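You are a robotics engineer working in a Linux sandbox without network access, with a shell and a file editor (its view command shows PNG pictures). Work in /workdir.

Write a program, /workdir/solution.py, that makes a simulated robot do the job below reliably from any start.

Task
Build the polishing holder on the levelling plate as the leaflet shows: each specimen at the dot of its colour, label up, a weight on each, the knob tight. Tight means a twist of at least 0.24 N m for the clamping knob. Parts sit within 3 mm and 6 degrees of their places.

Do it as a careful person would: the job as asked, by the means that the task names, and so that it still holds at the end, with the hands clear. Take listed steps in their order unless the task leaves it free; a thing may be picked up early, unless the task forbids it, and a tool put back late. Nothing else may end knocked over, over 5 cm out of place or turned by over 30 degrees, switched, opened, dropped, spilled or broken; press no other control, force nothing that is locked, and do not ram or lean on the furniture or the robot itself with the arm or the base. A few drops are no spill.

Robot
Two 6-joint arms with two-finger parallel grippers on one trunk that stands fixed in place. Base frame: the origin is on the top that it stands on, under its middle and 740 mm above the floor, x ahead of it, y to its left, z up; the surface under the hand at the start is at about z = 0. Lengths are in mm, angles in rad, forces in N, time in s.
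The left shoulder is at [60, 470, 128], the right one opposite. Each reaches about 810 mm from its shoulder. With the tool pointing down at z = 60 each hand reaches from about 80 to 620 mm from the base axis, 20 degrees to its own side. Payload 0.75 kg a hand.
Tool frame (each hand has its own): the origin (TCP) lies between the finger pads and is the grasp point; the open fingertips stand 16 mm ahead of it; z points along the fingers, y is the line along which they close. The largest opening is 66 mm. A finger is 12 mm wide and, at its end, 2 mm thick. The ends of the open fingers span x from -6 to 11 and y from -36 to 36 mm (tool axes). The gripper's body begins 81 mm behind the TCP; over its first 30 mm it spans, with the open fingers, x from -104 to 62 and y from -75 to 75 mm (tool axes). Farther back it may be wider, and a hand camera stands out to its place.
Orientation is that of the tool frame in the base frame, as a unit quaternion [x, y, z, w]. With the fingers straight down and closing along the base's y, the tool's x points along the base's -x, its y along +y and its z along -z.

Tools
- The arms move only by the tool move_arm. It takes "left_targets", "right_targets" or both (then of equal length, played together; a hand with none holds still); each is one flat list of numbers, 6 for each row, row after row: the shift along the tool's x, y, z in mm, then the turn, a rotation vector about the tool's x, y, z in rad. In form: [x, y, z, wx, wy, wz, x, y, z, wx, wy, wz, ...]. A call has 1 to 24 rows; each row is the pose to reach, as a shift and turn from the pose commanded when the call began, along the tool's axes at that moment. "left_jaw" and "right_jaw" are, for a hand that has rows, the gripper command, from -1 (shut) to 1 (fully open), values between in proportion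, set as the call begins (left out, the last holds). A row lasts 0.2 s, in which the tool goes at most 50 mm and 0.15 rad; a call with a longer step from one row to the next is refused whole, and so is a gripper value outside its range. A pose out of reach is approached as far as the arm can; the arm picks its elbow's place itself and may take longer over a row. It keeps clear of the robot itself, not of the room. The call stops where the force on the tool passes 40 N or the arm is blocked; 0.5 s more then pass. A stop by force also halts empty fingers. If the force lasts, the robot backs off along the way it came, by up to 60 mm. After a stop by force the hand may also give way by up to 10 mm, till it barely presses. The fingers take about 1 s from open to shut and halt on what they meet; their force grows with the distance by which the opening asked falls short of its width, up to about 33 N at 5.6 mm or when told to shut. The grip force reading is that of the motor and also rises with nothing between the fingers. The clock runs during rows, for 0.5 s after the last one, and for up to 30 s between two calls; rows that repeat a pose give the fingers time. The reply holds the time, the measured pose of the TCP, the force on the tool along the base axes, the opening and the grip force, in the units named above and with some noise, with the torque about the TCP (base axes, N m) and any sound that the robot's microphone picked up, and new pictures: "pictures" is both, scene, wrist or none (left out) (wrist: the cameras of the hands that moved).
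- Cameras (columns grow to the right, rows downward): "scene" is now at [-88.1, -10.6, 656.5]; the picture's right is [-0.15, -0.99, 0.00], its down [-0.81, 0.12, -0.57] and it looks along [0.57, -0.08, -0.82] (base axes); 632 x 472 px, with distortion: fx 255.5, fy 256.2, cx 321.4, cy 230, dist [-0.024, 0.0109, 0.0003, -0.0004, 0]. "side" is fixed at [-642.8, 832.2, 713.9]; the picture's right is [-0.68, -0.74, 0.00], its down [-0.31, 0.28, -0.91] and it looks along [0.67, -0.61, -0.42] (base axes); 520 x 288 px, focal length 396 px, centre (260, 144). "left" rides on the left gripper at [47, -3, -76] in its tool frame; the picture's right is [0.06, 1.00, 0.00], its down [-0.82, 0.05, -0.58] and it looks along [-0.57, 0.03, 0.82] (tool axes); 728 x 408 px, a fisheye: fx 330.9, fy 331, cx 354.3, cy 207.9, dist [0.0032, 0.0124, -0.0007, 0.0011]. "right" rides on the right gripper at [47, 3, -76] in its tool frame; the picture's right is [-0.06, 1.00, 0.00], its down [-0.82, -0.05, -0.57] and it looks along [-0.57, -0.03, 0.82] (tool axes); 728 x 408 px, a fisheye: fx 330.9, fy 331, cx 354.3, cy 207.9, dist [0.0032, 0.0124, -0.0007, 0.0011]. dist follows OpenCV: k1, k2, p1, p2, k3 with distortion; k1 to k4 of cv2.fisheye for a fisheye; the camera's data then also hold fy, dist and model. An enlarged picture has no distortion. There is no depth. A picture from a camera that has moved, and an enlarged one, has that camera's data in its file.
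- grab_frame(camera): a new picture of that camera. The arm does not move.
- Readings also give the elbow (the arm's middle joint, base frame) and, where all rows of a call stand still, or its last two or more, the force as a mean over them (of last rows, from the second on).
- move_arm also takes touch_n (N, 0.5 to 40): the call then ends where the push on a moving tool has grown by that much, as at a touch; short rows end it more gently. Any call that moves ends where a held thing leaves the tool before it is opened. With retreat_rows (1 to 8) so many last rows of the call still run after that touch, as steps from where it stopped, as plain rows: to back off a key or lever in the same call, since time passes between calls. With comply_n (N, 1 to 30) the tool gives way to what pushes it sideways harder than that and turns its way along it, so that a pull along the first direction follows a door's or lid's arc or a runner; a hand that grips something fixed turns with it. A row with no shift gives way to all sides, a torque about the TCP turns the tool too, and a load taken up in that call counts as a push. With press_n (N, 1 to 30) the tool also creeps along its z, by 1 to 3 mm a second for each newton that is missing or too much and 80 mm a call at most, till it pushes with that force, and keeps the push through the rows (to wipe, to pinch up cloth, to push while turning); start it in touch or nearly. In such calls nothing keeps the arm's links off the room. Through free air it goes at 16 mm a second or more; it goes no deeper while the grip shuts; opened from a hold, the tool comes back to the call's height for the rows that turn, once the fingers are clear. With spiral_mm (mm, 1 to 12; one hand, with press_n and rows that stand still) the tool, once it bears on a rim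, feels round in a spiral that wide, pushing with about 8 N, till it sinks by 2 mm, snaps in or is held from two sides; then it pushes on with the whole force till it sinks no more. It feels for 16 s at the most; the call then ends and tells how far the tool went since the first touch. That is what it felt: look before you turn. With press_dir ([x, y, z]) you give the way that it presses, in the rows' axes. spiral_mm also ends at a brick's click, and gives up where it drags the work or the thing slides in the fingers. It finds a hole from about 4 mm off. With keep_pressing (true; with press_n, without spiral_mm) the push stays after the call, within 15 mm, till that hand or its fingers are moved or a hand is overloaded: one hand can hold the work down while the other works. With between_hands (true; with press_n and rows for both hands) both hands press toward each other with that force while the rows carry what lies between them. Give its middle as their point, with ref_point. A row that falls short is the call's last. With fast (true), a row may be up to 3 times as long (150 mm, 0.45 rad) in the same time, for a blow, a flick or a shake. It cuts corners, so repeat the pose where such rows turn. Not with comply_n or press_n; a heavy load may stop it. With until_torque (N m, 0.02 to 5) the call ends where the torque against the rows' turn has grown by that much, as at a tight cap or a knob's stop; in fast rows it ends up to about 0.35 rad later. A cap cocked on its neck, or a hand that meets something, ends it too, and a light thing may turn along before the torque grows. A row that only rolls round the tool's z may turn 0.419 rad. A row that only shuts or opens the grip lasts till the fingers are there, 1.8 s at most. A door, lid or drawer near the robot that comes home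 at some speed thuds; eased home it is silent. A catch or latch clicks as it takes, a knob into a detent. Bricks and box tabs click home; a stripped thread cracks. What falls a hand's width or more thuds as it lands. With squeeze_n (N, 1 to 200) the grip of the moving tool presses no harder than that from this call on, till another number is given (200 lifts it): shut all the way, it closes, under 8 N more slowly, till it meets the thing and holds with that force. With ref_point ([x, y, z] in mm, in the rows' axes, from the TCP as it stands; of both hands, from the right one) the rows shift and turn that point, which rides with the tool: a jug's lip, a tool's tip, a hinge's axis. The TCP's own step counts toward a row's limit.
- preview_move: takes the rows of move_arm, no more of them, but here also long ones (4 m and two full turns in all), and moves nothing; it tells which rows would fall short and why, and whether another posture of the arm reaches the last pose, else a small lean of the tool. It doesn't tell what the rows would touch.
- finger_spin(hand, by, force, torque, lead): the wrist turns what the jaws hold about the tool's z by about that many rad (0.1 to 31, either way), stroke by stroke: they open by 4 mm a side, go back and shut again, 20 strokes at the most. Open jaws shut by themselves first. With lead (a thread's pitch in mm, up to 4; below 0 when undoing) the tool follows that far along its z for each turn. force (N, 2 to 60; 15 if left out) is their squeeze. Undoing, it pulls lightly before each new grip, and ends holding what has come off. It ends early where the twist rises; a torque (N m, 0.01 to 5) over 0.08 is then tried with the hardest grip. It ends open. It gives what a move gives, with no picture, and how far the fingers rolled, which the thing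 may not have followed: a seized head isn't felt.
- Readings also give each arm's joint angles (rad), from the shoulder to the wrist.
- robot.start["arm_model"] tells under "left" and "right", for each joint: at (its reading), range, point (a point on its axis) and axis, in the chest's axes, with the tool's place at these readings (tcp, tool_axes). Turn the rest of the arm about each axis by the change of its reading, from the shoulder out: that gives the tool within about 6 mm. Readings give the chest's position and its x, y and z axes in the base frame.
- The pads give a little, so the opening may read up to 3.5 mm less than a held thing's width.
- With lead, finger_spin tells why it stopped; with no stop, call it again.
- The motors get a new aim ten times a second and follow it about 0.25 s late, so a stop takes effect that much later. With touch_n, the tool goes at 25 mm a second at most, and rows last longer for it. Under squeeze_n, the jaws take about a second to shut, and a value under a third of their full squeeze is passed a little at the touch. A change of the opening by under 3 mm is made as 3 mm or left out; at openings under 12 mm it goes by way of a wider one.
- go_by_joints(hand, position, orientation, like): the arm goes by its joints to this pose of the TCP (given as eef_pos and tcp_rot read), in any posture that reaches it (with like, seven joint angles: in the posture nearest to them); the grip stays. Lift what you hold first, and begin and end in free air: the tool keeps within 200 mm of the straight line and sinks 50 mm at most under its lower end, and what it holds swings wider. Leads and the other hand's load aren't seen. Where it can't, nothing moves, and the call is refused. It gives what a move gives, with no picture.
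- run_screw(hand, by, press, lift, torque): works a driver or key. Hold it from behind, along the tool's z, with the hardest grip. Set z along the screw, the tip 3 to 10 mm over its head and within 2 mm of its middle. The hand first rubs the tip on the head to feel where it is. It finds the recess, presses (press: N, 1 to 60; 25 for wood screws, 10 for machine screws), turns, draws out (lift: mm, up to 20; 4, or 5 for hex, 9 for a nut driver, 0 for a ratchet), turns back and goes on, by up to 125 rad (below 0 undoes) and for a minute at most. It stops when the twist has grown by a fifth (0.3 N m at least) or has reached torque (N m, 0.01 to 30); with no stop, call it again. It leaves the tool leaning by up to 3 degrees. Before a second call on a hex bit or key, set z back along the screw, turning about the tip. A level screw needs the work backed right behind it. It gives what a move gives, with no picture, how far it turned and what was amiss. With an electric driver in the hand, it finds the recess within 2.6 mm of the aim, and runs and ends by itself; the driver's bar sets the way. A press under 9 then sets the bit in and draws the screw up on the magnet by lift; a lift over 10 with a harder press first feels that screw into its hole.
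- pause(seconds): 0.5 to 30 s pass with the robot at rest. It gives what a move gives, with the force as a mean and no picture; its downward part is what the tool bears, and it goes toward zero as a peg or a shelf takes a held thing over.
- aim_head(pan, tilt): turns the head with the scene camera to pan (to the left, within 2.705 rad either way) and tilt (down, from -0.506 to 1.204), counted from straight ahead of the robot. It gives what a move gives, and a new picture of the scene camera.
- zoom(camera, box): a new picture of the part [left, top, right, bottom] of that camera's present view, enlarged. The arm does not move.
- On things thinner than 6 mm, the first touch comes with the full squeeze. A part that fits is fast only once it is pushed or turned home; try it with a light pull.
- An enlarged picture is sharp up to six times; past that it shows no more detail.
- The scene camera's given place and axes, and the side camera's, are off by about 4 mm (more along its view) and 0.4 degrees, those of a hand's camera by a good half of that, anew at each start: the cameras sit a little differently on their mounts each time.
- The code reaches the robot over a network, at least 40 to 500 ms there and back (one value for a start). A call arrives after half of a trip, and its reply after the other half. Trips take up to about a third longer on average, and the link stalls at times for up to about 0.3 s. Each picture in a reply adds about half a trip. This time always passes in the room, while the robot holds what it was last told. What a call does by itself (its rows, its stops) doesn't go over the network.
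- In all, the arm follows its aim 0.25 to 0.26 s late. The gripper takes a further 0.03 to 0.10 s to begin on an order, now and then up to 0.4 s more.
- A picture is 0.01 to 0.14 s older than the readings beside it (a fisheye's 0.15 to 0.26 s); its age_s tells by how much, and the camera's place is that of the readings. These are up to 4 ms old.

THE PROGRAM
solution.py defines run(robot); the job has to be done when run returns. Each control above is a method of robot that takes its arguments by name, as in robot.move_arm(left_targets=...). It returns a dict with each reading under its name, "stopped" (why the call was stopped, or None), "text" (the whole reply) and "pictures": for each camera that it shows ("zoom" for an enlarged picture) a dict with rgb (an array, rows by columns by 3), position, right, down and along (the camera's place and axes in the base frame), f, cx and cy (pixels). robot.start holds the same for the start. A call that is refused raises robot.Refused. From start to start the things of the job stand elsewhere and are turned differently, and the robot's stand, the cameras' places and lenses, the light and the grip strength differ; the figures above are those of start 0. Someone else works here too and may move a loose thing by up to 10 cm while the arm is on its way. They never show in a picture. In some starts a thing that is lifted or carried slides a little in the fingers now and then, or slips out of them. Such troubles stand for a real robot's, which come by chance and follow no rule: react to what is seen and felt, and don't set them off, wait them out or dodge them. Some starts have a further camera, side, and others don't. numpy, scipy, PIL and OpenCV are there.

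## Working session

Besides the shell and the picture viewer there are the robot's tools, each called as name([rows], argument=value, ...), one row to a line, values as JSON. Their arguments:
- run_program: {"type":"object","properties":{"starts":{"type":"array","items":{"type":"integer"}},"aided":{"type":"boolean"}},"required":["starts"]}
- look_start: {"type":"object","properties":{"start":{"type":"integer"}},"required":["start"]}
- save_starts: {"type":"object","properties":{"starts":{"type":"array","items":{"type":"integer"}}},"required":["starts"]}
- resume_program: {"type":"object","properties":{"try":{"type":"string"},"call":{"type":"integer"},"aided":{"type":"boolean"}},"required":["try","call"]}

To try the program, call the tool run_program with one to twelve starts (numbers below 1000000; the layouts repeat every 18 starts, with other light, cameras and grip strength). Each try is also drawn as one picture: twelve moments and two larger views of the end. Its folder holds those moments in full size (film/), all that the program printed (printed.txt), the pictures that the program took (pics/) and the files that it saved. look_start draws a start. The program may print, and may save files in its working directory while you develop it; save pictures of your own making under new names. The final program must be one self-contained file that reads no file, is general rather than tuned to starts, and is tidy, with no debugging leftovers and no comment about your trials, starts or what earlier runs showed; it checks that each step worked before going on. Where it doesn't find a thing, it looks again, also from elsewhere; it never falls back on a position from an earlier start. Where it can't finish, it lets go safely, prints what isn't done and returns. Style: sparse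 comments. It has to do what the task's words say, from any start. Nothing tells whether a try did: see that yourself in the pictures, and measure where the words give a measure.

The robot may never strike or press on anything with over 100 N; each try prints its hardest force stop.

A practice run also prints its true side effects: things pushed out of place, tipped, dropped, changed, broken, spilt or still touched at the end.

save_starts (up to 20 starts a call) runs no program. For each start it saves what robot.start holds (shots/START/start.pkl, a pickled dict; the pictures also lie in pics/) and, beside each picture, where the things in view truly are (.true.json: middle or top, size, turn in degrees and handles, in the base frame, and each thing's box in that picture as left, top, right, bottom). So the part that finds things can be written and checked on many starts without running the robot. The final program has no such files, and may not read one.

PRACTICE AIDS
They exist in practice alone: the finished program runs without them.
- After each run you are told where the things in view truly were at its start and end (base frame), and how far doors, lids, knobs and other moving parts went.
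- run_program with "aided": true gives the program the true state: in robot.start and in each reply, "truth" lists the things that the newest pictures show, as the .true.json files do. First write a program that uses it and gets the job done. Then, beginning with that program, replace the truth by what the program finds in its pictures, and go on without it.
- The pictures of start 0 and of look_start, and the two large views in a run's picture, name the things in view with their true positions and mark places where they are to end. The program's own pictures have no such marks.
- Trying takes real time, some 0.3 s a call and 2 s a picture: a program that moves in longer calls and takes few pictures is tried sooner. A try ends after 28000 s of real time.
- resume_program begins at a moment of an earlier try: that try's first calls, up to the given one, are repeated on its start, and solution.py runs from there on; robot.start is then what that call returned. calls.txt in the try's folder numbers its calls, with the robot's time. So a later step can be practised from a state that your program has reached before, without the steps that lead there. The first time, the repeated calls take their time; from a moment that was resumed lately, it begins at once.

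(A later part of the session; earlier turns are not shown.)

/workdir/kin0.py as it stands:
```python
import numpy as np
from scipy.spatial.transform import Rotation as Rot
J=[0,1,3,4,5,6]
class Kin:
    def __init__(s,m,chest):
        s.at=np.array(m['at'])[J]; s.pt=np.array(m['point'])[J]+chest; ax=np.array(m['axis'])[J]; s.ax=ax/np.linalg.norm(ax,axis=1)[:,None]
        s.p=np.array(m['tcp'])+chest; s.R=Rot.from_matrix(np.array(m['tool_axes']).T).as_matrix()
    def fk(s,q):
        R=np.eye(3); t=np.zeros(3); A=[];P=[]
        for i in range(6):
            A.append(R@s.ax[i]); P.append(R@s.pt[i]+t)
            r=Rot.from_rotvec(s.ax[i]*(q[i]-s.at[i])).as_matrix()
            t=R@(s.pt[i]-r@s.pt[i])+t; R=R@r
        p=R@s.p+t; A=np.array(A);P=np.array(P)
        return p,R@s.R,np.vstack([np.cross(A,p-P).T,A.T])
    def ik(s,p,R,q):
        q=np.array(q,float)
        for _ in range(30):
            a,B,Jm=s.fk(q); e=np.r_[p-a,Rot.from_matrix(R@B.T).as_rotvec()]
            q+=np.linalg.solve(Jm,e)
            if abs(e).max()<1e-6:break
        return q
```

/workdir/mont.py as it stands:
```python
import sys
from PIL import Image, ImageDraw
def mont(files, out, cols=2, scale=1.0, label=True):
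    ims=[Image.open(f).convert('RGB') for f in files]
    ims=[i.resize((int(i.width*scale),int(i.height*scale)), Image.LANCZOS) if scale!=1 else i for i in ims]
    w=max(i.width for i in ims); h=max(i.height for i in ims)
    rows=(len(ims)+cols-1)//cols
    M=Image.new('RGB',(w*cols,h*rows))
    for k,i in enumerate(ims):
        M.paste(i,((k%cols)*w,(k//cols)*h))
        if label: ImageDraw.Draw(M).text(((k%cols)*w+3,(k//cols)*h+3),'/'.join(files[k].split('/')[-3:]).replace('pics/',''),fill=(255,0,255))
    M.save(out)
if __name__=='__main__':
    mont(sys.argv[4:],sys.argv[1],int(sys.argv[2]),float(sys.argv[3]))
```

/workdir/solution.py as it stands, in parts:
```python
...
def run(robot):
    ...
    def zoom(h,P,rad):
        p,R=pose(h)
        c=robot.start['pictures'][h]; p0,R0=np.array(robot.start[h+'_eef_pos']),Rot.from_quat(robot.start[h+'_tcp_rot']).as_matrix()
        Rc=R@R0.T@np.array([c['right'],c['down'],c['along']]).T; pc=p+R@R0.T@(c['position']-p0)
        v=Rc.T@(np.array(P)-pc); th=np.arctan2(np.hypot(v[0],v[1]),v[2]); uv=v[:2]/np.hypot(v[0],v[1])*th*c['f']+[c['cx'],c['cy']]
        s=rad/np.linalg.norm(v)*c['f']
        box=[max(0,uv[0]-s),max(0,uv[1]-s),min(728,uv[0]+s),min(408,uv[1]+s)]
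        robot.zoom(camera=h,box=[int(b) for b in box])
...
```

View /workdir/v/a.png

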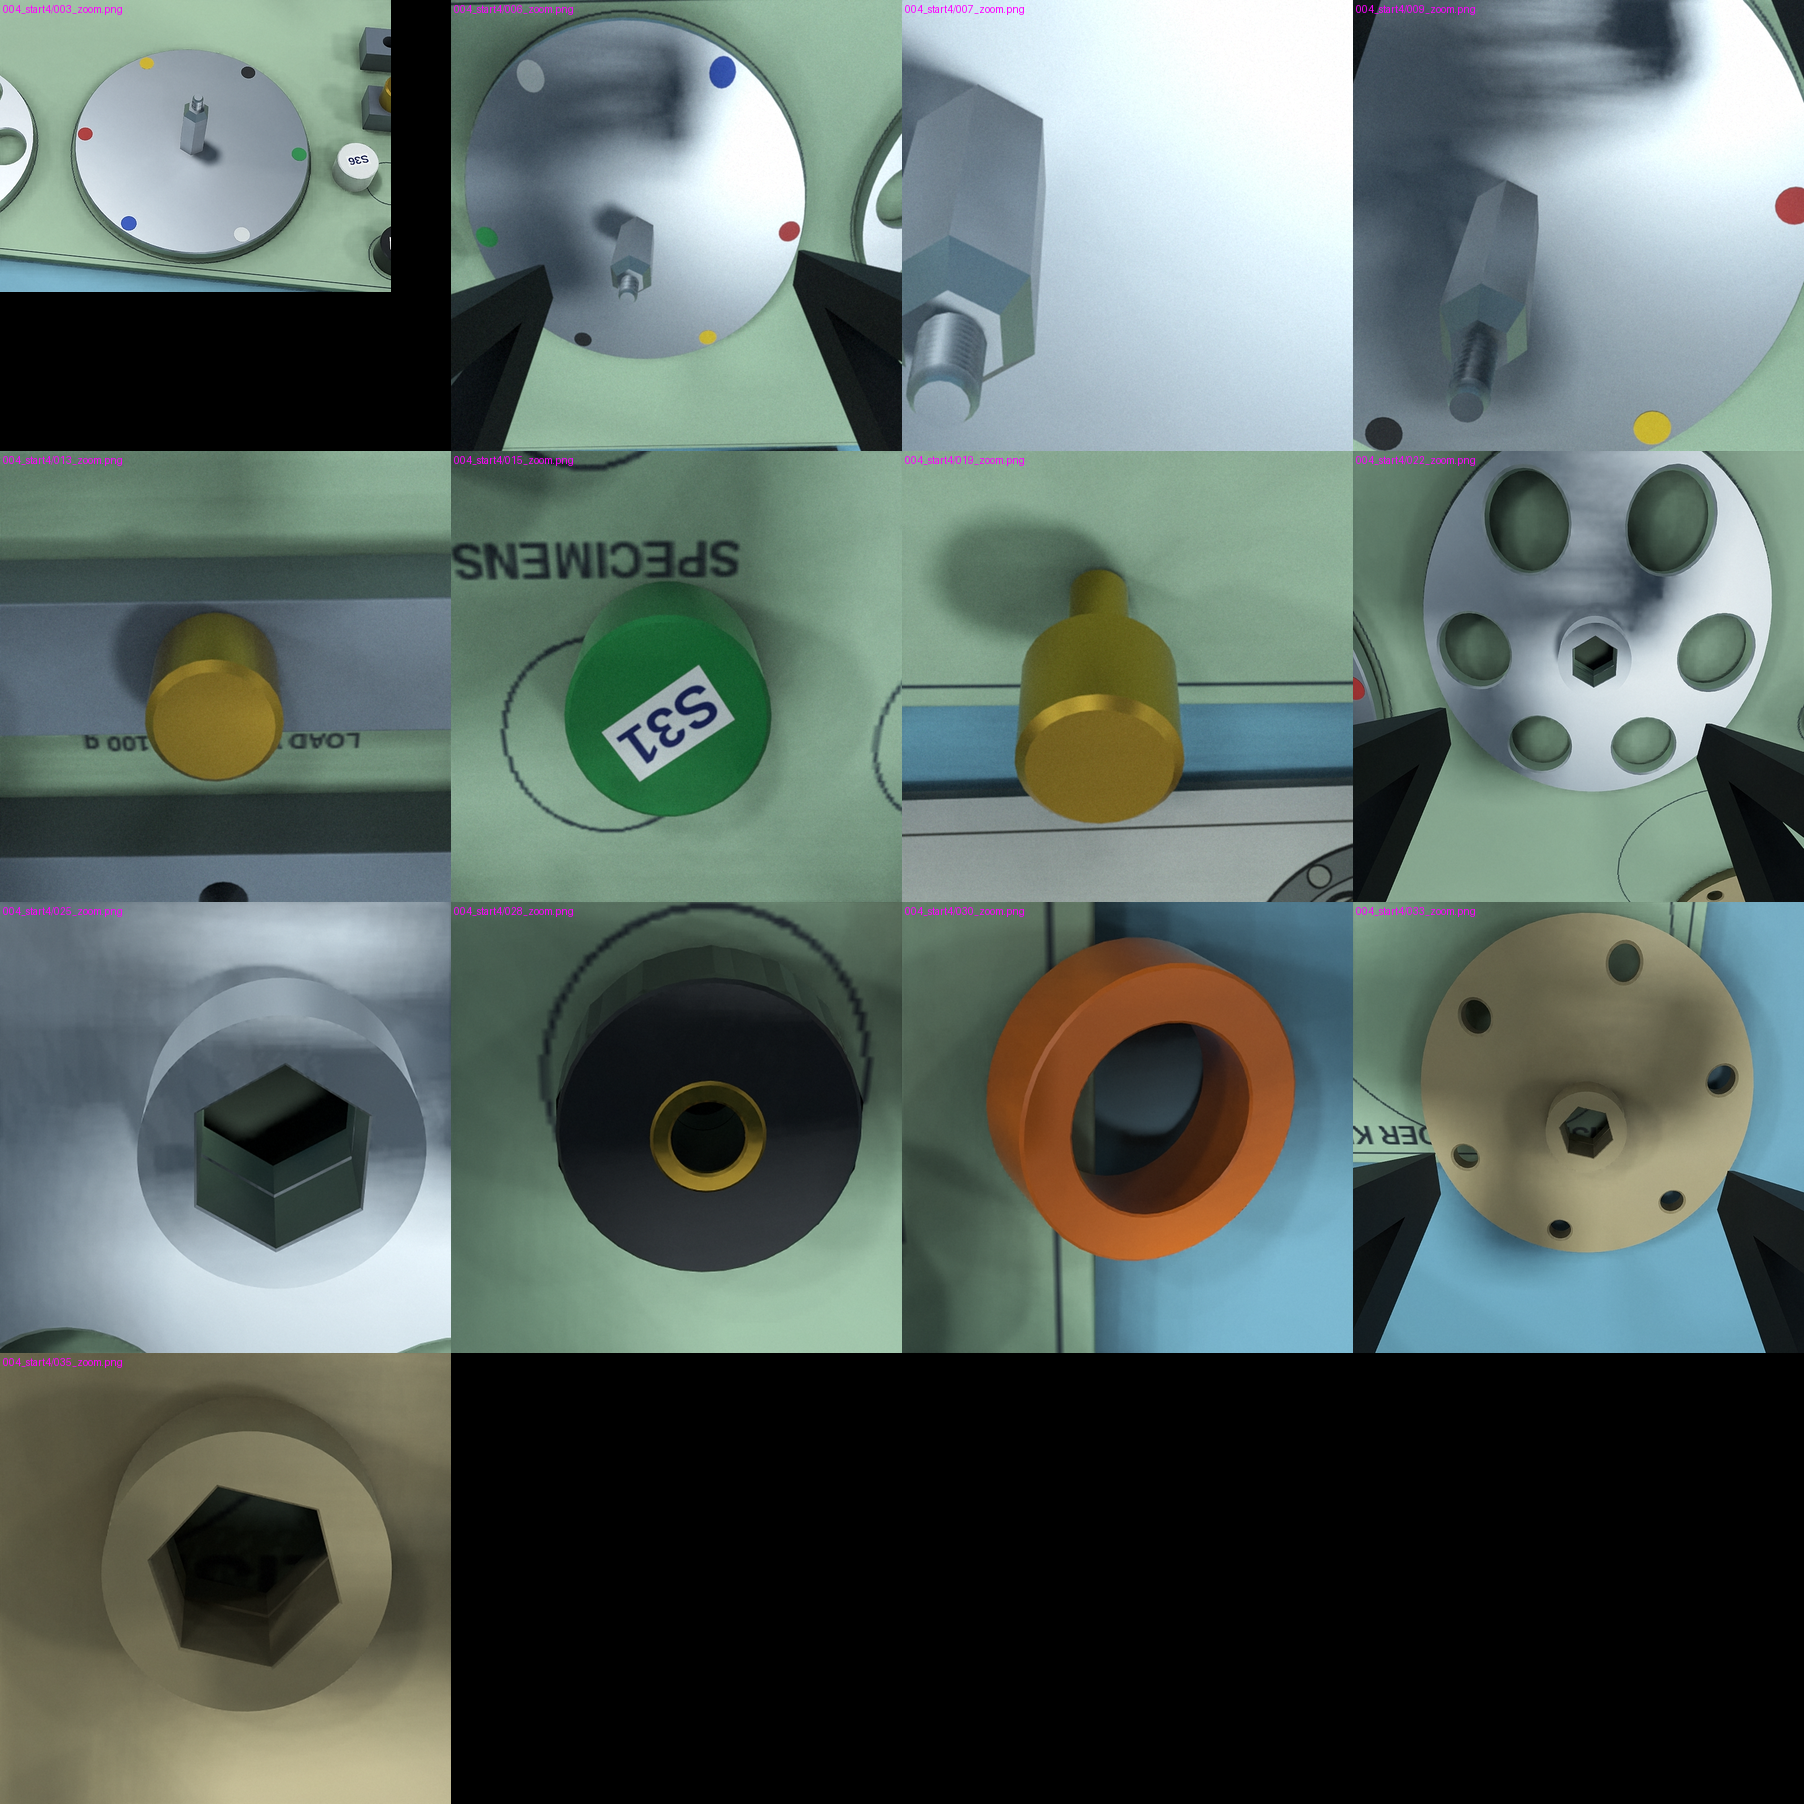

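```bash
cd /workdir; cat > meas.py <<'E'
import numpy as np, cv2, json
from PIL import Image
from scipy.spatial.transform import Rotation as Rot
from scipy.optimize import least_squares
np.set_printoptions(suppress=True,linewidth=160,precision=2)
def load(f):
    c=json.load(open(f.replace('.png','.json'))); c['rgb']=np.array(Image.open(f).convert('RGB')); return c
def proj(c,P):
    R=np.array([c['right'],c['down'],c['along']]); v=(P-np.array(c['position']))@R.T
    return v[...,:2]/v[...,2:]*c['f']+[c['cx'],c['cy']]
def back(c,uv,z):
    R=np.array([c['right'],c['down'],c['along']]); uv=np.atleast_2d(np.array(uv,float))
    d=np.c_[(uv-[c['cx'],c['cy']])/c['f'],np.ones(len(uv))]@R; p=np.array(c['position'])
    return p+d*((z-p[2])/d[:,2])[:,None]
def circ(r,z,cx=0,cy=0,n=60,a0=0,a1=360):
    a=np.radians(np.linspace(a0,a1,n,endpoint=False)); P=np.c_[cx+r*np.cos(a),cy+r*np.sin(a),np.full(n,z)]
    return np.c_[P,-np.sin(a),np.cos(a),0*a]
def line(a,b,n=8):
    a=np.array(a,float);b=np.array(b,float);t=np.linspace(.15,.85,n)[:,None]
    return np.c_[a+t*(b-a),np.tile((b-a)/np.linalg.norm(b-a),(n,1))]
def hexa(af,z,a0=30,sides=range(6)):
    r=af/3**.5; V=[[r*np.cos(np.radians(a0+60*k)),r*np.sin(np.radians(a0+60*k)),z] for k in range(7)]
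    return np.vstack([line(V[k],V[k+1]) for k in sides])
def place(E,x):
    R=Rot.from_rotvec(x[3:6]).as_matrix(); return np.c_[E[:,:3]@R.T+x[:3],E[:,3:]@R.T]
def edges(c,E,L):
    if 'f32' not in c: c['f32']=cv2.GaussianBlur(np.sqrt(c['rgb'].astype(np.float32))*16,(0,0),1.0)
    u=proj(c,E[:,:3]); t=proj(c,E[:,:3]+.1*E[:,3:])-u; t/=np.linalg.norm(t,axis=1)[:,None]; n=np.c_[t[:,1],-t[:,0]]
    s=np.arange(-L-1,L+1.01,.5); pr=0
    for o in(-2,0,2):
        g=(u[:,None]+s[None,:,None]*n[:,None]+o*t[:,None]).astype(np.float32)
        pr=pr+cv2.remap(c['f32'],g[...,0],g[...,1],cv2.INTER_CUBIC,borderMode=cv2.BORDER_REPLICATE)/3
    G=np.linalg.norm(pr[:,2:]-pr[:,:-2],axis=2); s=s[1:-1]
    k=1+np.argmax((G*np.exp(-.5*(s/L)**2))[:,1:-1],1); i=np.arange(len(u))
    a,b,d=G[i,k-1],G[i,k],G[i,k+1]; off=np.clip(.5*(a-d)/np.minimum(a-2*b+d,-1e-6),-1,1)
    H,W=c['rgb'].shape[:2]
    ok=(b>1.5)&(b>=a)&(b>=d)&(u>3).all(1)&(u[:,0]<W-3)&(u[:,1]<H-3)
    return u+n*(s[k]+.5*off)[:,None],n,ok
def fit(cs,fn,x,Ls=(12,8,5,3,3,2,2),prior=None,show=None):
    x=np.array(x,float); x0=x.copy(); prior=np.full(len(x),1e3) if prior is None else np.array(prior,float)
    for L in Ls:
        M=[edges(c,E,L) for c,E in zip(cs,fn(x))]
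        def res(x): return np.concatenate([((proj(c,E[:,:3])-m[0])*m[1]).sum(1)[m[2]] for c,E,m in zip(cs,fn(x),M)]+[.1*(x-x0)/prior])
        r=least_squares(res,x,loss='cauchy',f_scale=L/6,x_scale='jac'); x=r.x
    print('med res',np.median(abs(r.fun)).round(3),'n',len(r.fun))
    if show:
        ims=[]
        for c,E in zip(cs,fn(x)):
            im=c['rgb'].copy()
            for u in proj(c,E[:,:3]): cv2.circle(im,(int(u[0]*16),int(u[1]*16)),16,(255,0,255),-1,cv2.LINE_AA,4)
            ims.append(np.pad(im,((0,728-im.shape[0]),(0,728-im.shape[1]),(0,0))))
        Image.fromarray(np.hstack(ims)).save(show)
    return x
E
cat > m1.py <<'E'
from meas import *
D='runs/004_start4/pics/'
c=load(D+'003_zoom.png'); s=1/.62
dots=np.array([[299,154],[248,72],[147,63],[85,133],[129,223],[242,234]])*s
for z in (8,16,20): 
    P=back(c,dots,z); m=P.mean(0); print(z,m,np.linalg.norm(P-m,axis=1),np.degrees(np.arctan2(P[:,1]-m[1],P[:,0]-m[0])))
# specimen disc, scale fixed by R=78
c=load(D+'022_zoom.png'); 
holes=(np.array([[1529,520],[1672,520],[1716,652],[1643,745],[1540,743],[1475,650]])-[1353,451])*s
P=back(c,holes,16); print(P, P.mean(0))
import cv2
obj=np.array([[55*np.cos(a),55*np.sin(a),0] for a in np.radians([210,150,90,30,-30,-90])])
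def pnp(c,obj,uv):
    K=np.array([[c['f'],0,c['cx']],[0,c['f'],c['cy']],[0,0,1]]); ok,rv,tv=cv2.solvePnP(obj,np.array(uv,float),K,None,flags=cv2.SOLVEPNP_IPPE)
    R=np.array([c['right'],c['down'],c['along']]).T
    return np.r_[R@tv.ravel()+c['position'],(Rot.from_matrix(R)*Rot.from_rotvec(rv.ravel())).as_rotvec()]
x=pnp(c,obj,holes); print(x[:3],np.degrees(x[3:]))
def disc(x):
    R,r,hr,hz,af=x[6:]
    E=[circ(78,0,n=120)]+[circ(r,0,R*np.cos(a),R*np.sin(a),40) for a in np.radians(30+60*np.arange(6))]+[circ(hr,hz),hexa(af,hz,0)]
    return [place(np.vstack(E),x)]
x=fit([c],disc,np.r_[x,55,17.5,15,15,18],show='v/a.png'); print(x[:3],np.degrees(x[3:6]),x[6:])
c=load(D+'033_zoom.png')
holes=(np.array([[1624,961],[1721,1079],[1672,1201],[1560,1229],[1466,1156],[1475,1015]])-[1353,902])*s
x=pnp(c,obj,holes); print(x[:3],np.degrees(x[3:]))
def disc(x):
    R,r,hr,hz,af=x[6:]
    E=[circ(68,0,n=120)]+[circ(r,0,R*np.cos(a),R*np.sin(a),40) for a in np.radians(30+60*np.arange(6))]+[circ(hr,hz),hexa(af,hz,0)]
    return [place(np.vstack(E),x)]
x=fit([c],disc,np.r_[x,55,5.5,15,14,18],show='v/b.png'); print(x[:3],np.degrees(x[3:6]),x[6:])
E
python3 m1.py; python3 mont.py v/a.png 2 1 v/a.png v/b.png
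```

```text
8 [278.75 -12.05   8.  ] [87.57 87.43 87.57 88.02 87.58 87.78] [ -90.71  -30.34   29.5    89.17  149.74 -150.26]
16 [274.17 -11.81  16.  ] [86.48 86.35 86.48 86.93 86.49 86.69] [ -90.71  -30.34   29.5    89.17  149.74 -150.26]
20 [271.88 -11.69  20.  ] [85.94 85.81 85.94 86.39 85.95 86.14] [ -90.71  -30.34   29.5    89.17  149.74 -150.26]
[[200.69 172.27  16.  ]
 [197.29 228.98  16.  ]
 [245.47 259.96  16.  ]
 [295.45 233.41  16.  ]
 [297.69 177.4   16.  ]
 [251.47 146.43  16.  ]] [248.01 203.07  16.  ]
[246.89 202.79  21.78] [-0.49  1.26  2.87]
med res 0.076 n 407
[248.83 202.41  19.54] [1.48 1.98 3.3 ] [56.01 17.5  16.02 13.85 19.15]
[454.03 332.55  19.23] [  0.2    1.79 -39.54]
med res 0.113 n 358
[455.03 332.78  17.38] [ -0.9    2.37 -39.68] [55.58  5.38 15.9  14.73 18.77]
```

View /workdir/v/a.png

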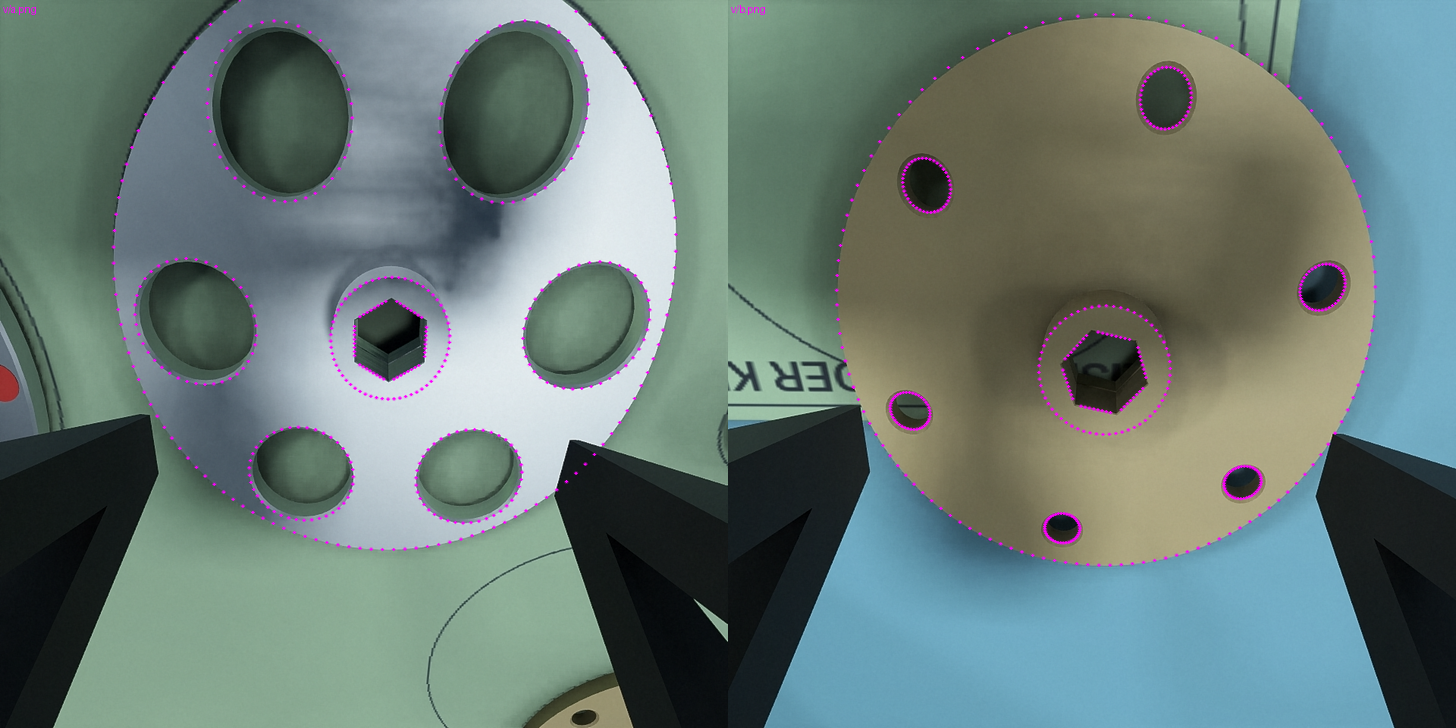

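```bash
cd /workdir; cat > m2.py <<'E'
from meas import *
D='runs/002_start0/pics/'
A=np.radians(30+60*np.arange(6))
c7=load(D+'007_zoom.png'); c9=load(D+'009_zoom.png'); c6=load(D+'006_zoom.png')
def sd(x): return [place(np.vstack([circ(78,0,n=120)]+[circ(17.5,0,56*np.cos(a),56*np.sin(a),40) for a in A]+[circ(16,14)]),x)]
m=back(c7,[[374,118],[486,106],[548,184],[494,285],[372,299],[315,212]],18).mean(0)
x=fit([c7],sd,np.r_[m,0,0,0],Ls=(6,4,3,2,2)); print('disc',x[:3],np.degrees(x[3:]))
m=back(c6,[[190,113],[355,95],[470,209],[418,358],[232,383],[121,251]],20).mean(0)
def pl(x):
    R,r=x[6:8]
    return [place(np.vstack([circ(R,0,n=120)]+[circ(r,0,86*np.cos(a),86*np.sin(a),20) for a in A]),x)]
x=fit([c6],pl,np.r_[m,0,0,0,94,6],Ls=(6,4,3,2,2),show='v/a.png'); print('plate',x[:3],np.degrees(x[3:6]),x[6:])
D='runs/004_start4/pics/'
c=load(D+'006_zoom.png'); s=1/.62
def pnp(c,obj,uv):
    K=np.array([[c['f'],0,c['cx']],[0,c['f'],c['cy']],[0,0,1]]); ok,rv,tv=cv2.solvePnP(obj,np.array(uv,float),K,None,flags=cv2.SOLVEPNP_IPPE)
    R=np.array([c['right'],c['down'],c['along']]).T
    return np.r_[R@tv.ravel()+c['position'],(Rot.from_matrix(R)*Rot.from_rotvec(rv.ravel())).as_rotvec()]
uv=(np.array([[708,338],[789,231],[722,72],[530,76],[487,237],[583,339]])-[451,0])*s
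x=pnp(c,np.c_[86*np.cos(A),86*np.sin(A),0*A],uv)
x=fit([c],pl,np.r_[x,94,6],Ls=(6,4,3,2,2),show='v/b.png'); print('plate',x[:3],np.degrees(x[3:6]),x[6:])
c2=load(D+'007_zoom.png')
x0=x[:6]
def post(y):
    af,h1,af2,h2,rs,h3=y[:6]
    E=np.vstack([hexa(af,0,0,[2,3]),hexa(af,h1,0,[1,2,3]),hexa(af2,h2,0,[0,1,2,3]),circ(rs,h3)])
    xx=x0.copy(); xx[:2]+=y[6:8]
    return [place(E,xx)]
# unproject by hand: points on the axis plane
R=Rot.from_rotvec(x0[3:]).as_matrix()
def loc(c,uv):
    Rc=np.array([c['right'],c['down'],c['along']]); d=R.T@(np.r_[(np.array(uv)-[c['cx'],c['cy']])/c['f'],1]@Rc); o=R.T@(np.array(c['position'])-x0[:3])
    return o,d
for name,uv in dict(base=(978,84),sh=(950,236),top=(947,290),stud=(941,399),base2=(1043,118),sh2=(1031,276),top2=(1000,315)).items():
    o,d=loc(c2,(np.array(uv)-[902,0])*s)
    print(name,[ (o+d*(z-o[2])/d[2]).round(1).tolist() for z in {'b':(0,),'s':(48,50,52,54,56,70,72,74),'t':(54,56,58,60)}[name[0]]])
E
python3 m2.py; python3 mont.py v/a.png 2 1 v/a.png v/b.png
```

```text
med res 0.087 n 380
disc [248.51  97.77  16.75] [ 0.3   0.06 -0.4 ]
med res 0.095 n 213
plate [ 263.8  -107.53   18.36] [ 0.1   0.13 -0.45] [93.1   5.93]
med res 0.144 n 200
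plate [266.5  -16.49  22.55] [-0.86  1.46 -2.31] [92.96  5.86]
base [[-10.3, 0.1, 0.0]]
sh [[-9.1, -0.2, 48.0], [-10.0, 0.1, 50.0], [-10.9, 0.3, 52.0], [-11.8, 0.5, 54.0], [-12.7, 0.8, 56.0], [-19.1, 2.4, 70.0], [-20.0, 2.6, 72.0], [-20.9, 2.9, 74.0]]
top [[-5.2, -0.3, 54.0], [-6.2, -0.1, 56.0], [-7.2, 0.2, 58.0], [-8.2, 0.4, 60.0]]
stud [[12.7, -3.1, 48.0], [11.5, -2.8, 50.0], [10.3, -2.5, 52.0], [9.1, -2.2, 54.0], [7.9, -2.0, 56.0], [-0.5, -0.1, 70.0], [-1.6, 0.2, 72.0], [-2.8, 0.5, 74.0]]
base2 [[-5.2, 9.1, 0.0]]
sh2 [[-3.8, 8.9, 48.0], [-4.8, 9.1, 50.0], [-5.8, 9.2, 52.0], [-6.8, 9.3, 54.0], [-7.8, 9.4, 56.0], [-14.6, 10.2, 70.0], [-15.6, 10.3, 72.0], [-16.6, 10.4, 74.0]]
top2 [[-1.9, 5.5, 54.0], [-3.0, 5.7, 56.0], [-4.0, 5.8, 58.0], [-5.1, 6.0, 60.0]]
```

```bash
cd /workdir
cat > exp0.py <<'E'
import numpy as np, pickle, time
from scipy.spatial.transform import Rotation as Rot
def Rz(a): return Rot.from_rotvec([0,0,a]).as_matrix()
def Ry(a): return Rot.from_rotvec([0,a,0]).as_matrix()
def Rx(a): return Rot.from_rotvec([a,0,0]).as_matrix()
DOWN=np.diag([-1.,1,-1])
LOG=[]
class X:
    def __init__(s,robot):
        s.robot=robot; s.r=robot.start; s.cmd={h:s.pose(h) for h in('left','right')}; LOG.append(('start',{k:v for k,v in robot.start.items() if k!='pictures'},{c:{k:v for k,v in p.items() if k!='rgb'} for c,p in robot.start['pictures'].items()}))
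    def pose(s,h): return np.array(s.r[h+'_eef_pos']), Rot.from_quat(s.r[h+'_tcp_rot']).as_matrix()
    def go(s,h,p,R,step=40,hold=1,**kw):
        p0,R0=s.cmd[h]; p=np.array(p,float)
        d=R0.T@(p-p0); w=Rot.from_matrix(R0.T@R).as_rotvec()
        n=int(max(1,np.ceil(np.linalg.norm(d)/step),np.ceil(np.linalg.norm(w)/0.14)))
        rows=[np.r_[d,w]*(i+1)/n for i in range(n)]+[np.r_[d,w]]*hold
        s.r=s.robot.move_arm(**{h+'_targets':[float(x) for x in np.ravel(rows)]},**kw)
        s.cmd[h]=(p,R); LOG.append(('go',h,p,R,{k:v for k,v in s.r.items() if k!='pictures'}))
        if s.r['stopped'] or 'short' in s.r['text']: print(h,p,s.r['text'])
    def zoom(s,h,P,rad):
        c=s.robot.start['pictures'][h]
        Rc=np.array([c['right'],c['down'],c['along']]).T; pc=c['position']
        if h!='scene':
            p,R=s.pose(h); p0,R0=np.array(s.robot.start[h+'_eef_pos']),Rot.from_quat(s.robot.start[h+'_tcp_rot']).as_matrix()
            Rc=R@R0.T@Rc; pc=p+R@R0.T@(pc-p0)
        v=Rc.T@(np.array(P)-pc); th=np.arctan2(np.hypot(v[0],v[1]),v[2])
        if h=='scene': th=np.tan(th)
        uv=v[:2]/np.hypot(v[0],v[1])*th*c['f']+[c['cx'],c['cy']]
        r=rad/np.linalg.norm(v)*c['f']; H,W=c['rgb'].shape[:2]
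        box=[max(0,uv[0]-r),max(0,uv[1]-r),min(W,uv[0]+r),min(H,uv[1]+r)]
        r=s.robot.zoom(camera=h,box=[int(b) for b in box]); LOG.append(('zoom',h,{k:v for k,v in r.items() if k!='pictures'},{k:v for k,v in r['pictures']['zoom'].items() if k!='rgb'}))
    def save(s): pickle.dump(LOG,open('log.pkl','wb'))
E
cat exp0.py > solution.py; cat >> solution.py <<'E'
def run(robot):
    x=X(robot)
    x.go('left',[300,450,250],DOWN)
    x.go('right',[260,-100,300],DOWN)
    for R in (Ry(-0.75)@DOWN, Ry(-0.75)@DOWN@Rz(1.57), Ry(-0.75)@DOWN@Rz(-1.57)):
        x.go('right',[330,-100,250],R)
        x.zoom('scene',np.array([330,-100,250])-R[:,2]*80,130)
        x.zoom('scene',np.array([330,-100,250])-R[:,2]*20,60)
    x.go('right',[330,-100,250],DOWN)
    for box in ([-50,-100,300,200],[200,-60,500,240]):
        try:
            r=robot.zoom(camera='right',box=box); print({k:v for k,v in r['pictures']['zoom'].items() if k in('f','cx','cy')})
        except robot.Refused as e: print(e)
    r=robot.aim_head(pan=0,tilt=1.1); print(r['text'],{k:v for k,v in r['pictures']['scene'].items() if k!='rgb'})
    x.save()
E
```

```text
(no output)
```

run_program(starts=[22])

```text
start 22: the program ran to its end; ended at 23 s after 15 calls; force stops 0; side effects: none; picture: runs/005_start22/film.png
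truly, at the start (base frame, mm): specimen disc middle [253.0, 195.0, 20.0], turned -90.0 degrees; guide disc middle [462.0, 330.0, 19.0], turned 167.0 degrees; spacer ring middle [268.0, 376.0, 12.0], turned 8.0 degrees; green specimen middle [246.0, -228.0, 20.0], turned -56.0 degrees; load weight middle [320.0, -170.0, 32.0], turned -90.0 degrees; black specimen middle [195.0, -170.0, 20.0], turned -90.0 degrees; load weight middle [320.0, -240.0, 32.0], turned -90.0 degrees; yellow specimen middle [200.0, -357.0, 20.0], turned -163.0 degrees; load weight middle [320.0, -310.0, 32.0], turned -90.0 degrees; red specimen middle [254.0, -384.0, 20.0], turned 94.0 degrees; load weight middle [460.0, -199.0, 31.0], turned -154.0 degrees; blue specimen middle [195.0, -267.0, 20.0], turned -91.0 degrees; load weight middle [452.0, -292.0, 31.0], turned 68.0 degrees; white specimen middle [263.0, -140.0, 20.0], turned 106.0 degrees; load weight middle [466.0, -347.0, 31.0], turned 130.0 degrees; clamping knob middle [285.0, 325.0, 17.0], turned -90.0 degrees
truly, at the end (base frame, mm): specimen disc middle [253.0, 195.0, 20.0], turned -90.0 degrees; guide disc middle [462.0, 330.0, 19.0], turned 167.0 degrees; spacer ring middle [268.0, 376.0, 12.0], turned 8.0 degrees; green specimen middle [246.0, -228.0, 20.0], turned -56.0 degrees; load weight middle [320.0, -170.0, 32.0], turned -90.0 degrees; black specimen middle [195.0, -170.0, 20.0], turned -90.0 degrees; load weight middle [320.0, -240.0, 32.0], turned -90.0 degrees; yellow specimen middle [200.0, -357.0, 20.0], turned -163.0 degrees; load weight middle [320.0, -310.0, 32.0], turned -90.0 degrees; red specimen middle [254.0, -384.0, 20.0], turned 94.0 degrees; load weight middle [460.0, -199.0, 31.0], turned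 -154.0 degrees; blue specimen middle [195.0, -267.0, 20.0], turned -91.0 degrees; load weight middle [452.0, -292.0, 31.0], turned 68.0 degrees; white specimen middle [263.0, -140.0, 20.0], turned 106.0 degrees; load weight middle [466.0, -347.0, 31.0], turned 130.0 degrees; clamping knob middle [285.0, 325.0, 17.0], turned -90.0 degrees
-50 is not a number from 0 to 728
-60 is not a number from 0 to 408
clock: 22.6
left_eef_pos: [300.7, 452.2, 248.7]
left_tcp_rot: [0.001, 1.0, -0.006, -0.001]
left_wrist_force: [2.5, -0.2, 1.5]
left_torque: [0.07, -0.04, -0.01]
left_width: 66.0
left_grip_force: 0.1
left_joint angles: [0.065, -0.386, 0.0, 1.89, 0.012, 1.639, 0.063]
left_elbow: [1.9, 474.1, 427.9]
right_eef_pos: [330.5, -99.7, 249.4]
right_tcp_rot: [0.0, 1.0, -0.005, 0.003]
right_wrist_force: [2.8, 2.7, 3.1]
right_torque: [-0.19, 0.04, 0.01]
right_width: 66.0
right_grip_force: 0.1
right_joint angles: [0.944, 0.38, 0.0, 0.974, -0.01, 1.792, 0.942]
right_elbow: [157.9, -335.1, 384.9]
chest position: [0.0, 0.0, 128.0]
chest axes: [[1.0, 0.0, 0.0], [0.0, 1.0, 0.0], [0.0, 0.0, 1.0]]
head pan, tilt: [-0.002, 1.101] {'position': array([-9.64e+01, -1.00e-01,  6.47e+02]), 'right': array([-0.0016, -1.    ,  0.    ]), 'down': array([-0.8914,  0.0014, -0.4531]), 'along': array([ 4.531e-01, -7.000e-04, -8.914e-01]), 'f': 311.5, 'cx': 321.4, 'cy': 230.0, 'fy': 312.4, 'dist': array([-0.024 ,  0.0109,  0.0003, -0.0004,  0.    ]), 'model': 'radial', 'age_s': 0.023}
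```

```bash
cd /workdir; ls runs; python3 mont.py v/a.png 3 1 $(ls runs/005_start22/pics/*zoom.png | head -6 | sed -n '1p;3p;5p') $(ls runs/005_start22/pics/*zoom.png | head -6 | sed -n '2p;4p;6p'); ls runs/005_start22/pics/*.png
```

```text
002_start0
003_start4
004_start4
005_start22
runs/005_start22/pics/000_left.png
runs/005_start22/pics/000_right.png
runs/005_start22/pics/000_scene.png
runs/005_start22/pics/000_side.png
runs/005_start22/pics/005_zoom.png
runs/005_start22/pics/006_zoom.png
runs/005_start22/pics/008_zoom.png
runs/005_start22/pics/009_zoom.png
runs/005_start22/pics/012_zoom.png
runs/005_start22/pics/013_zoom.png
runs/005_start22/pics/015_scene.png
```

View /workdir/v/a.png

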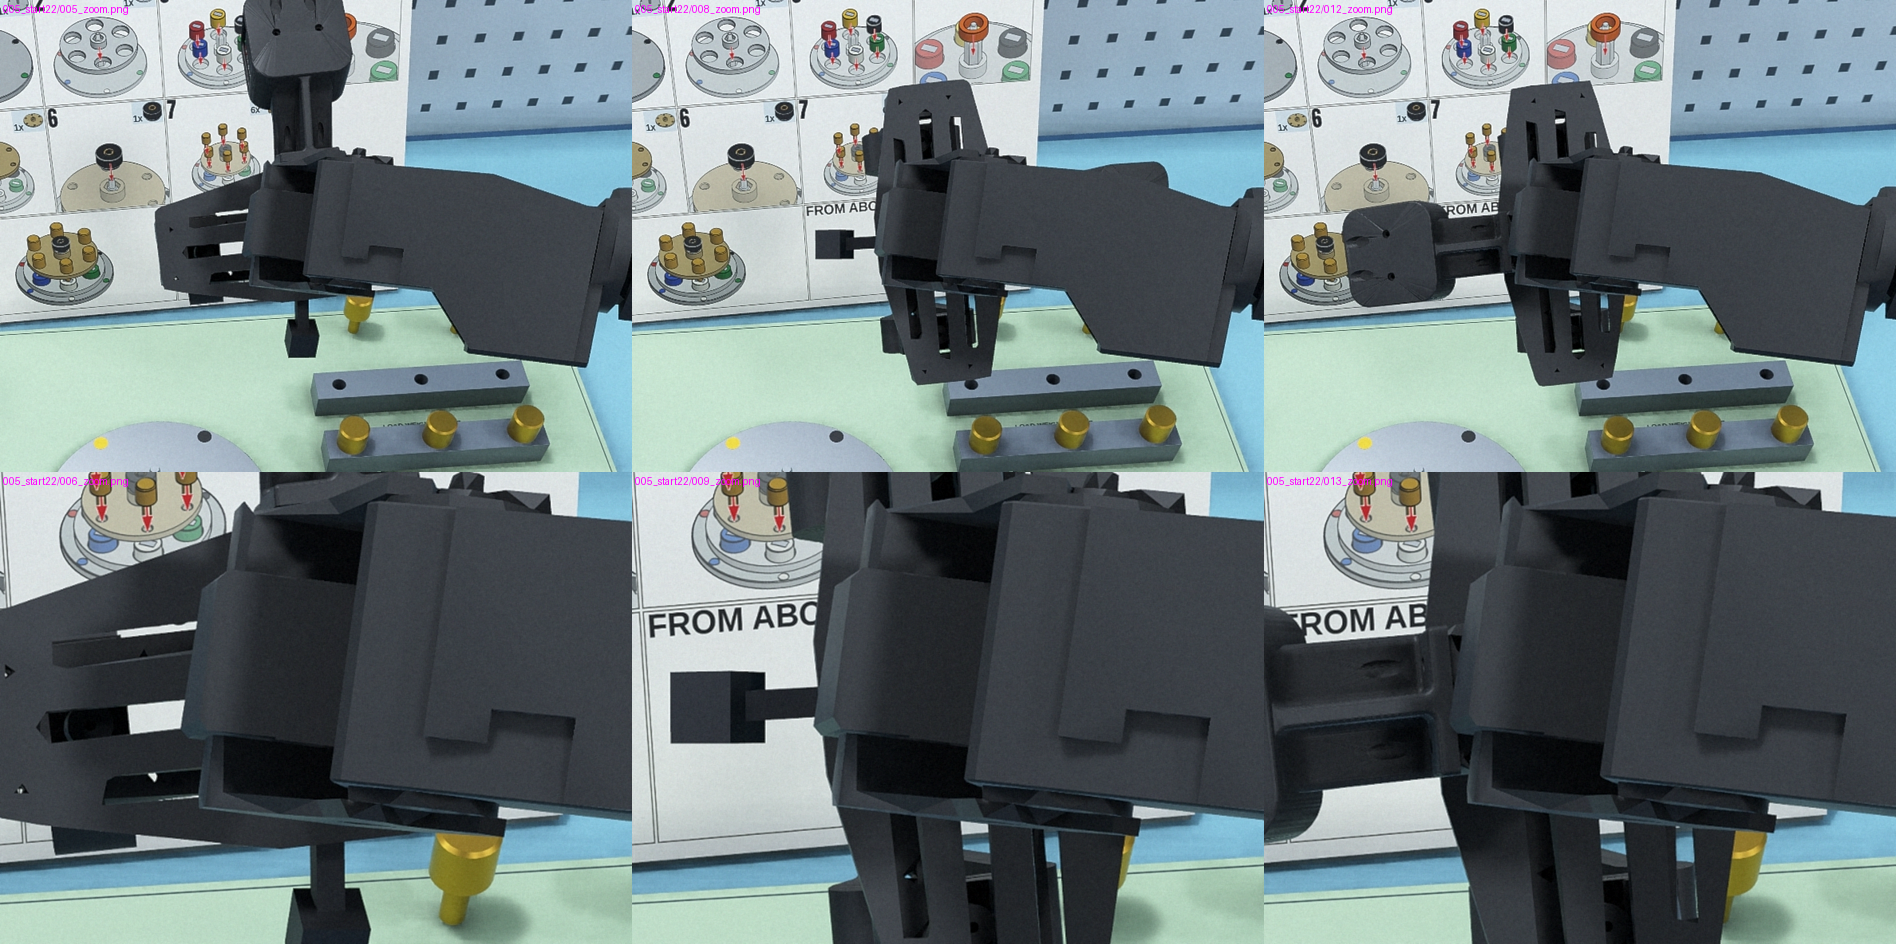

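```bash
cd /workdir; cat exp0.py > solution.py; cat >> solution.py <<'E'
def run(robot):
    x=X(robot); rng=np.random.default_rng(1)
    x.go('left',[300,450,250],DOWN)
    x.go('right',[300,-350,250],DOWN)
    PL=np.array([268,-10,20.]); SD=np.array([253,195,18.])
    x.zoom('scene',PL,110); x.zoom('scene',SD,110)
    x.go('right',[260,-100,300],DOWN)
    for R in (Ry(0.9)@DOWN, Ry(0.9)@DOWN@Rz(1.3)):
        x.go('right',[200,-100,300],R)
        x.zoom('scene',np.array([200,-100,300])-R[:,2]*80,130)
        x.zoom('scene',np.array([200,-100,300])-R[:,2]*25,55)
    x.go('right',[300,-350,250],DOWN)
    for h,sg in (('right',-1),('left',1)):
        for i in range(14):
            T=SD if (h=='left' and i>=7) else PL
            R=Rot.from_rotvec(np.r_[-sg*rng.uniform(0,.45),rng.uniform(-.3,.3),0]).as_matrix()@Rz(rng.uniform(-1,1)-sg*.5)@DOWN
            p=T+R@np.array([rng.uniform(10,40),rng.uniform(-20,20),-rng.uniform(120,150)])
            x.go(h,p,R); x.zoom(h,T,110)
        R=Rz(-sg*.6)@DOWN; p=PL+R@np.array([25,0,-125.])
        x.go(h,p,R); x.zoom(h,PL,110)
        rad=np.r_[(p-[60,470*sg,0])[:2],0]; rad/=np.linalg.norm(rad); tan=np.cross([0,0,1],rad)
        for d in (rad*2,tan*2,np.array([0,0,4.])):
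            for k in (1,2,3,4,3,2,1,0):
                x.go(h,p+d*k,R); x.zoom(h,PL,110)
        x.go(h,[300,400*sg,250],DOWN)
    x.save()
E
```

```text
(no output)
```

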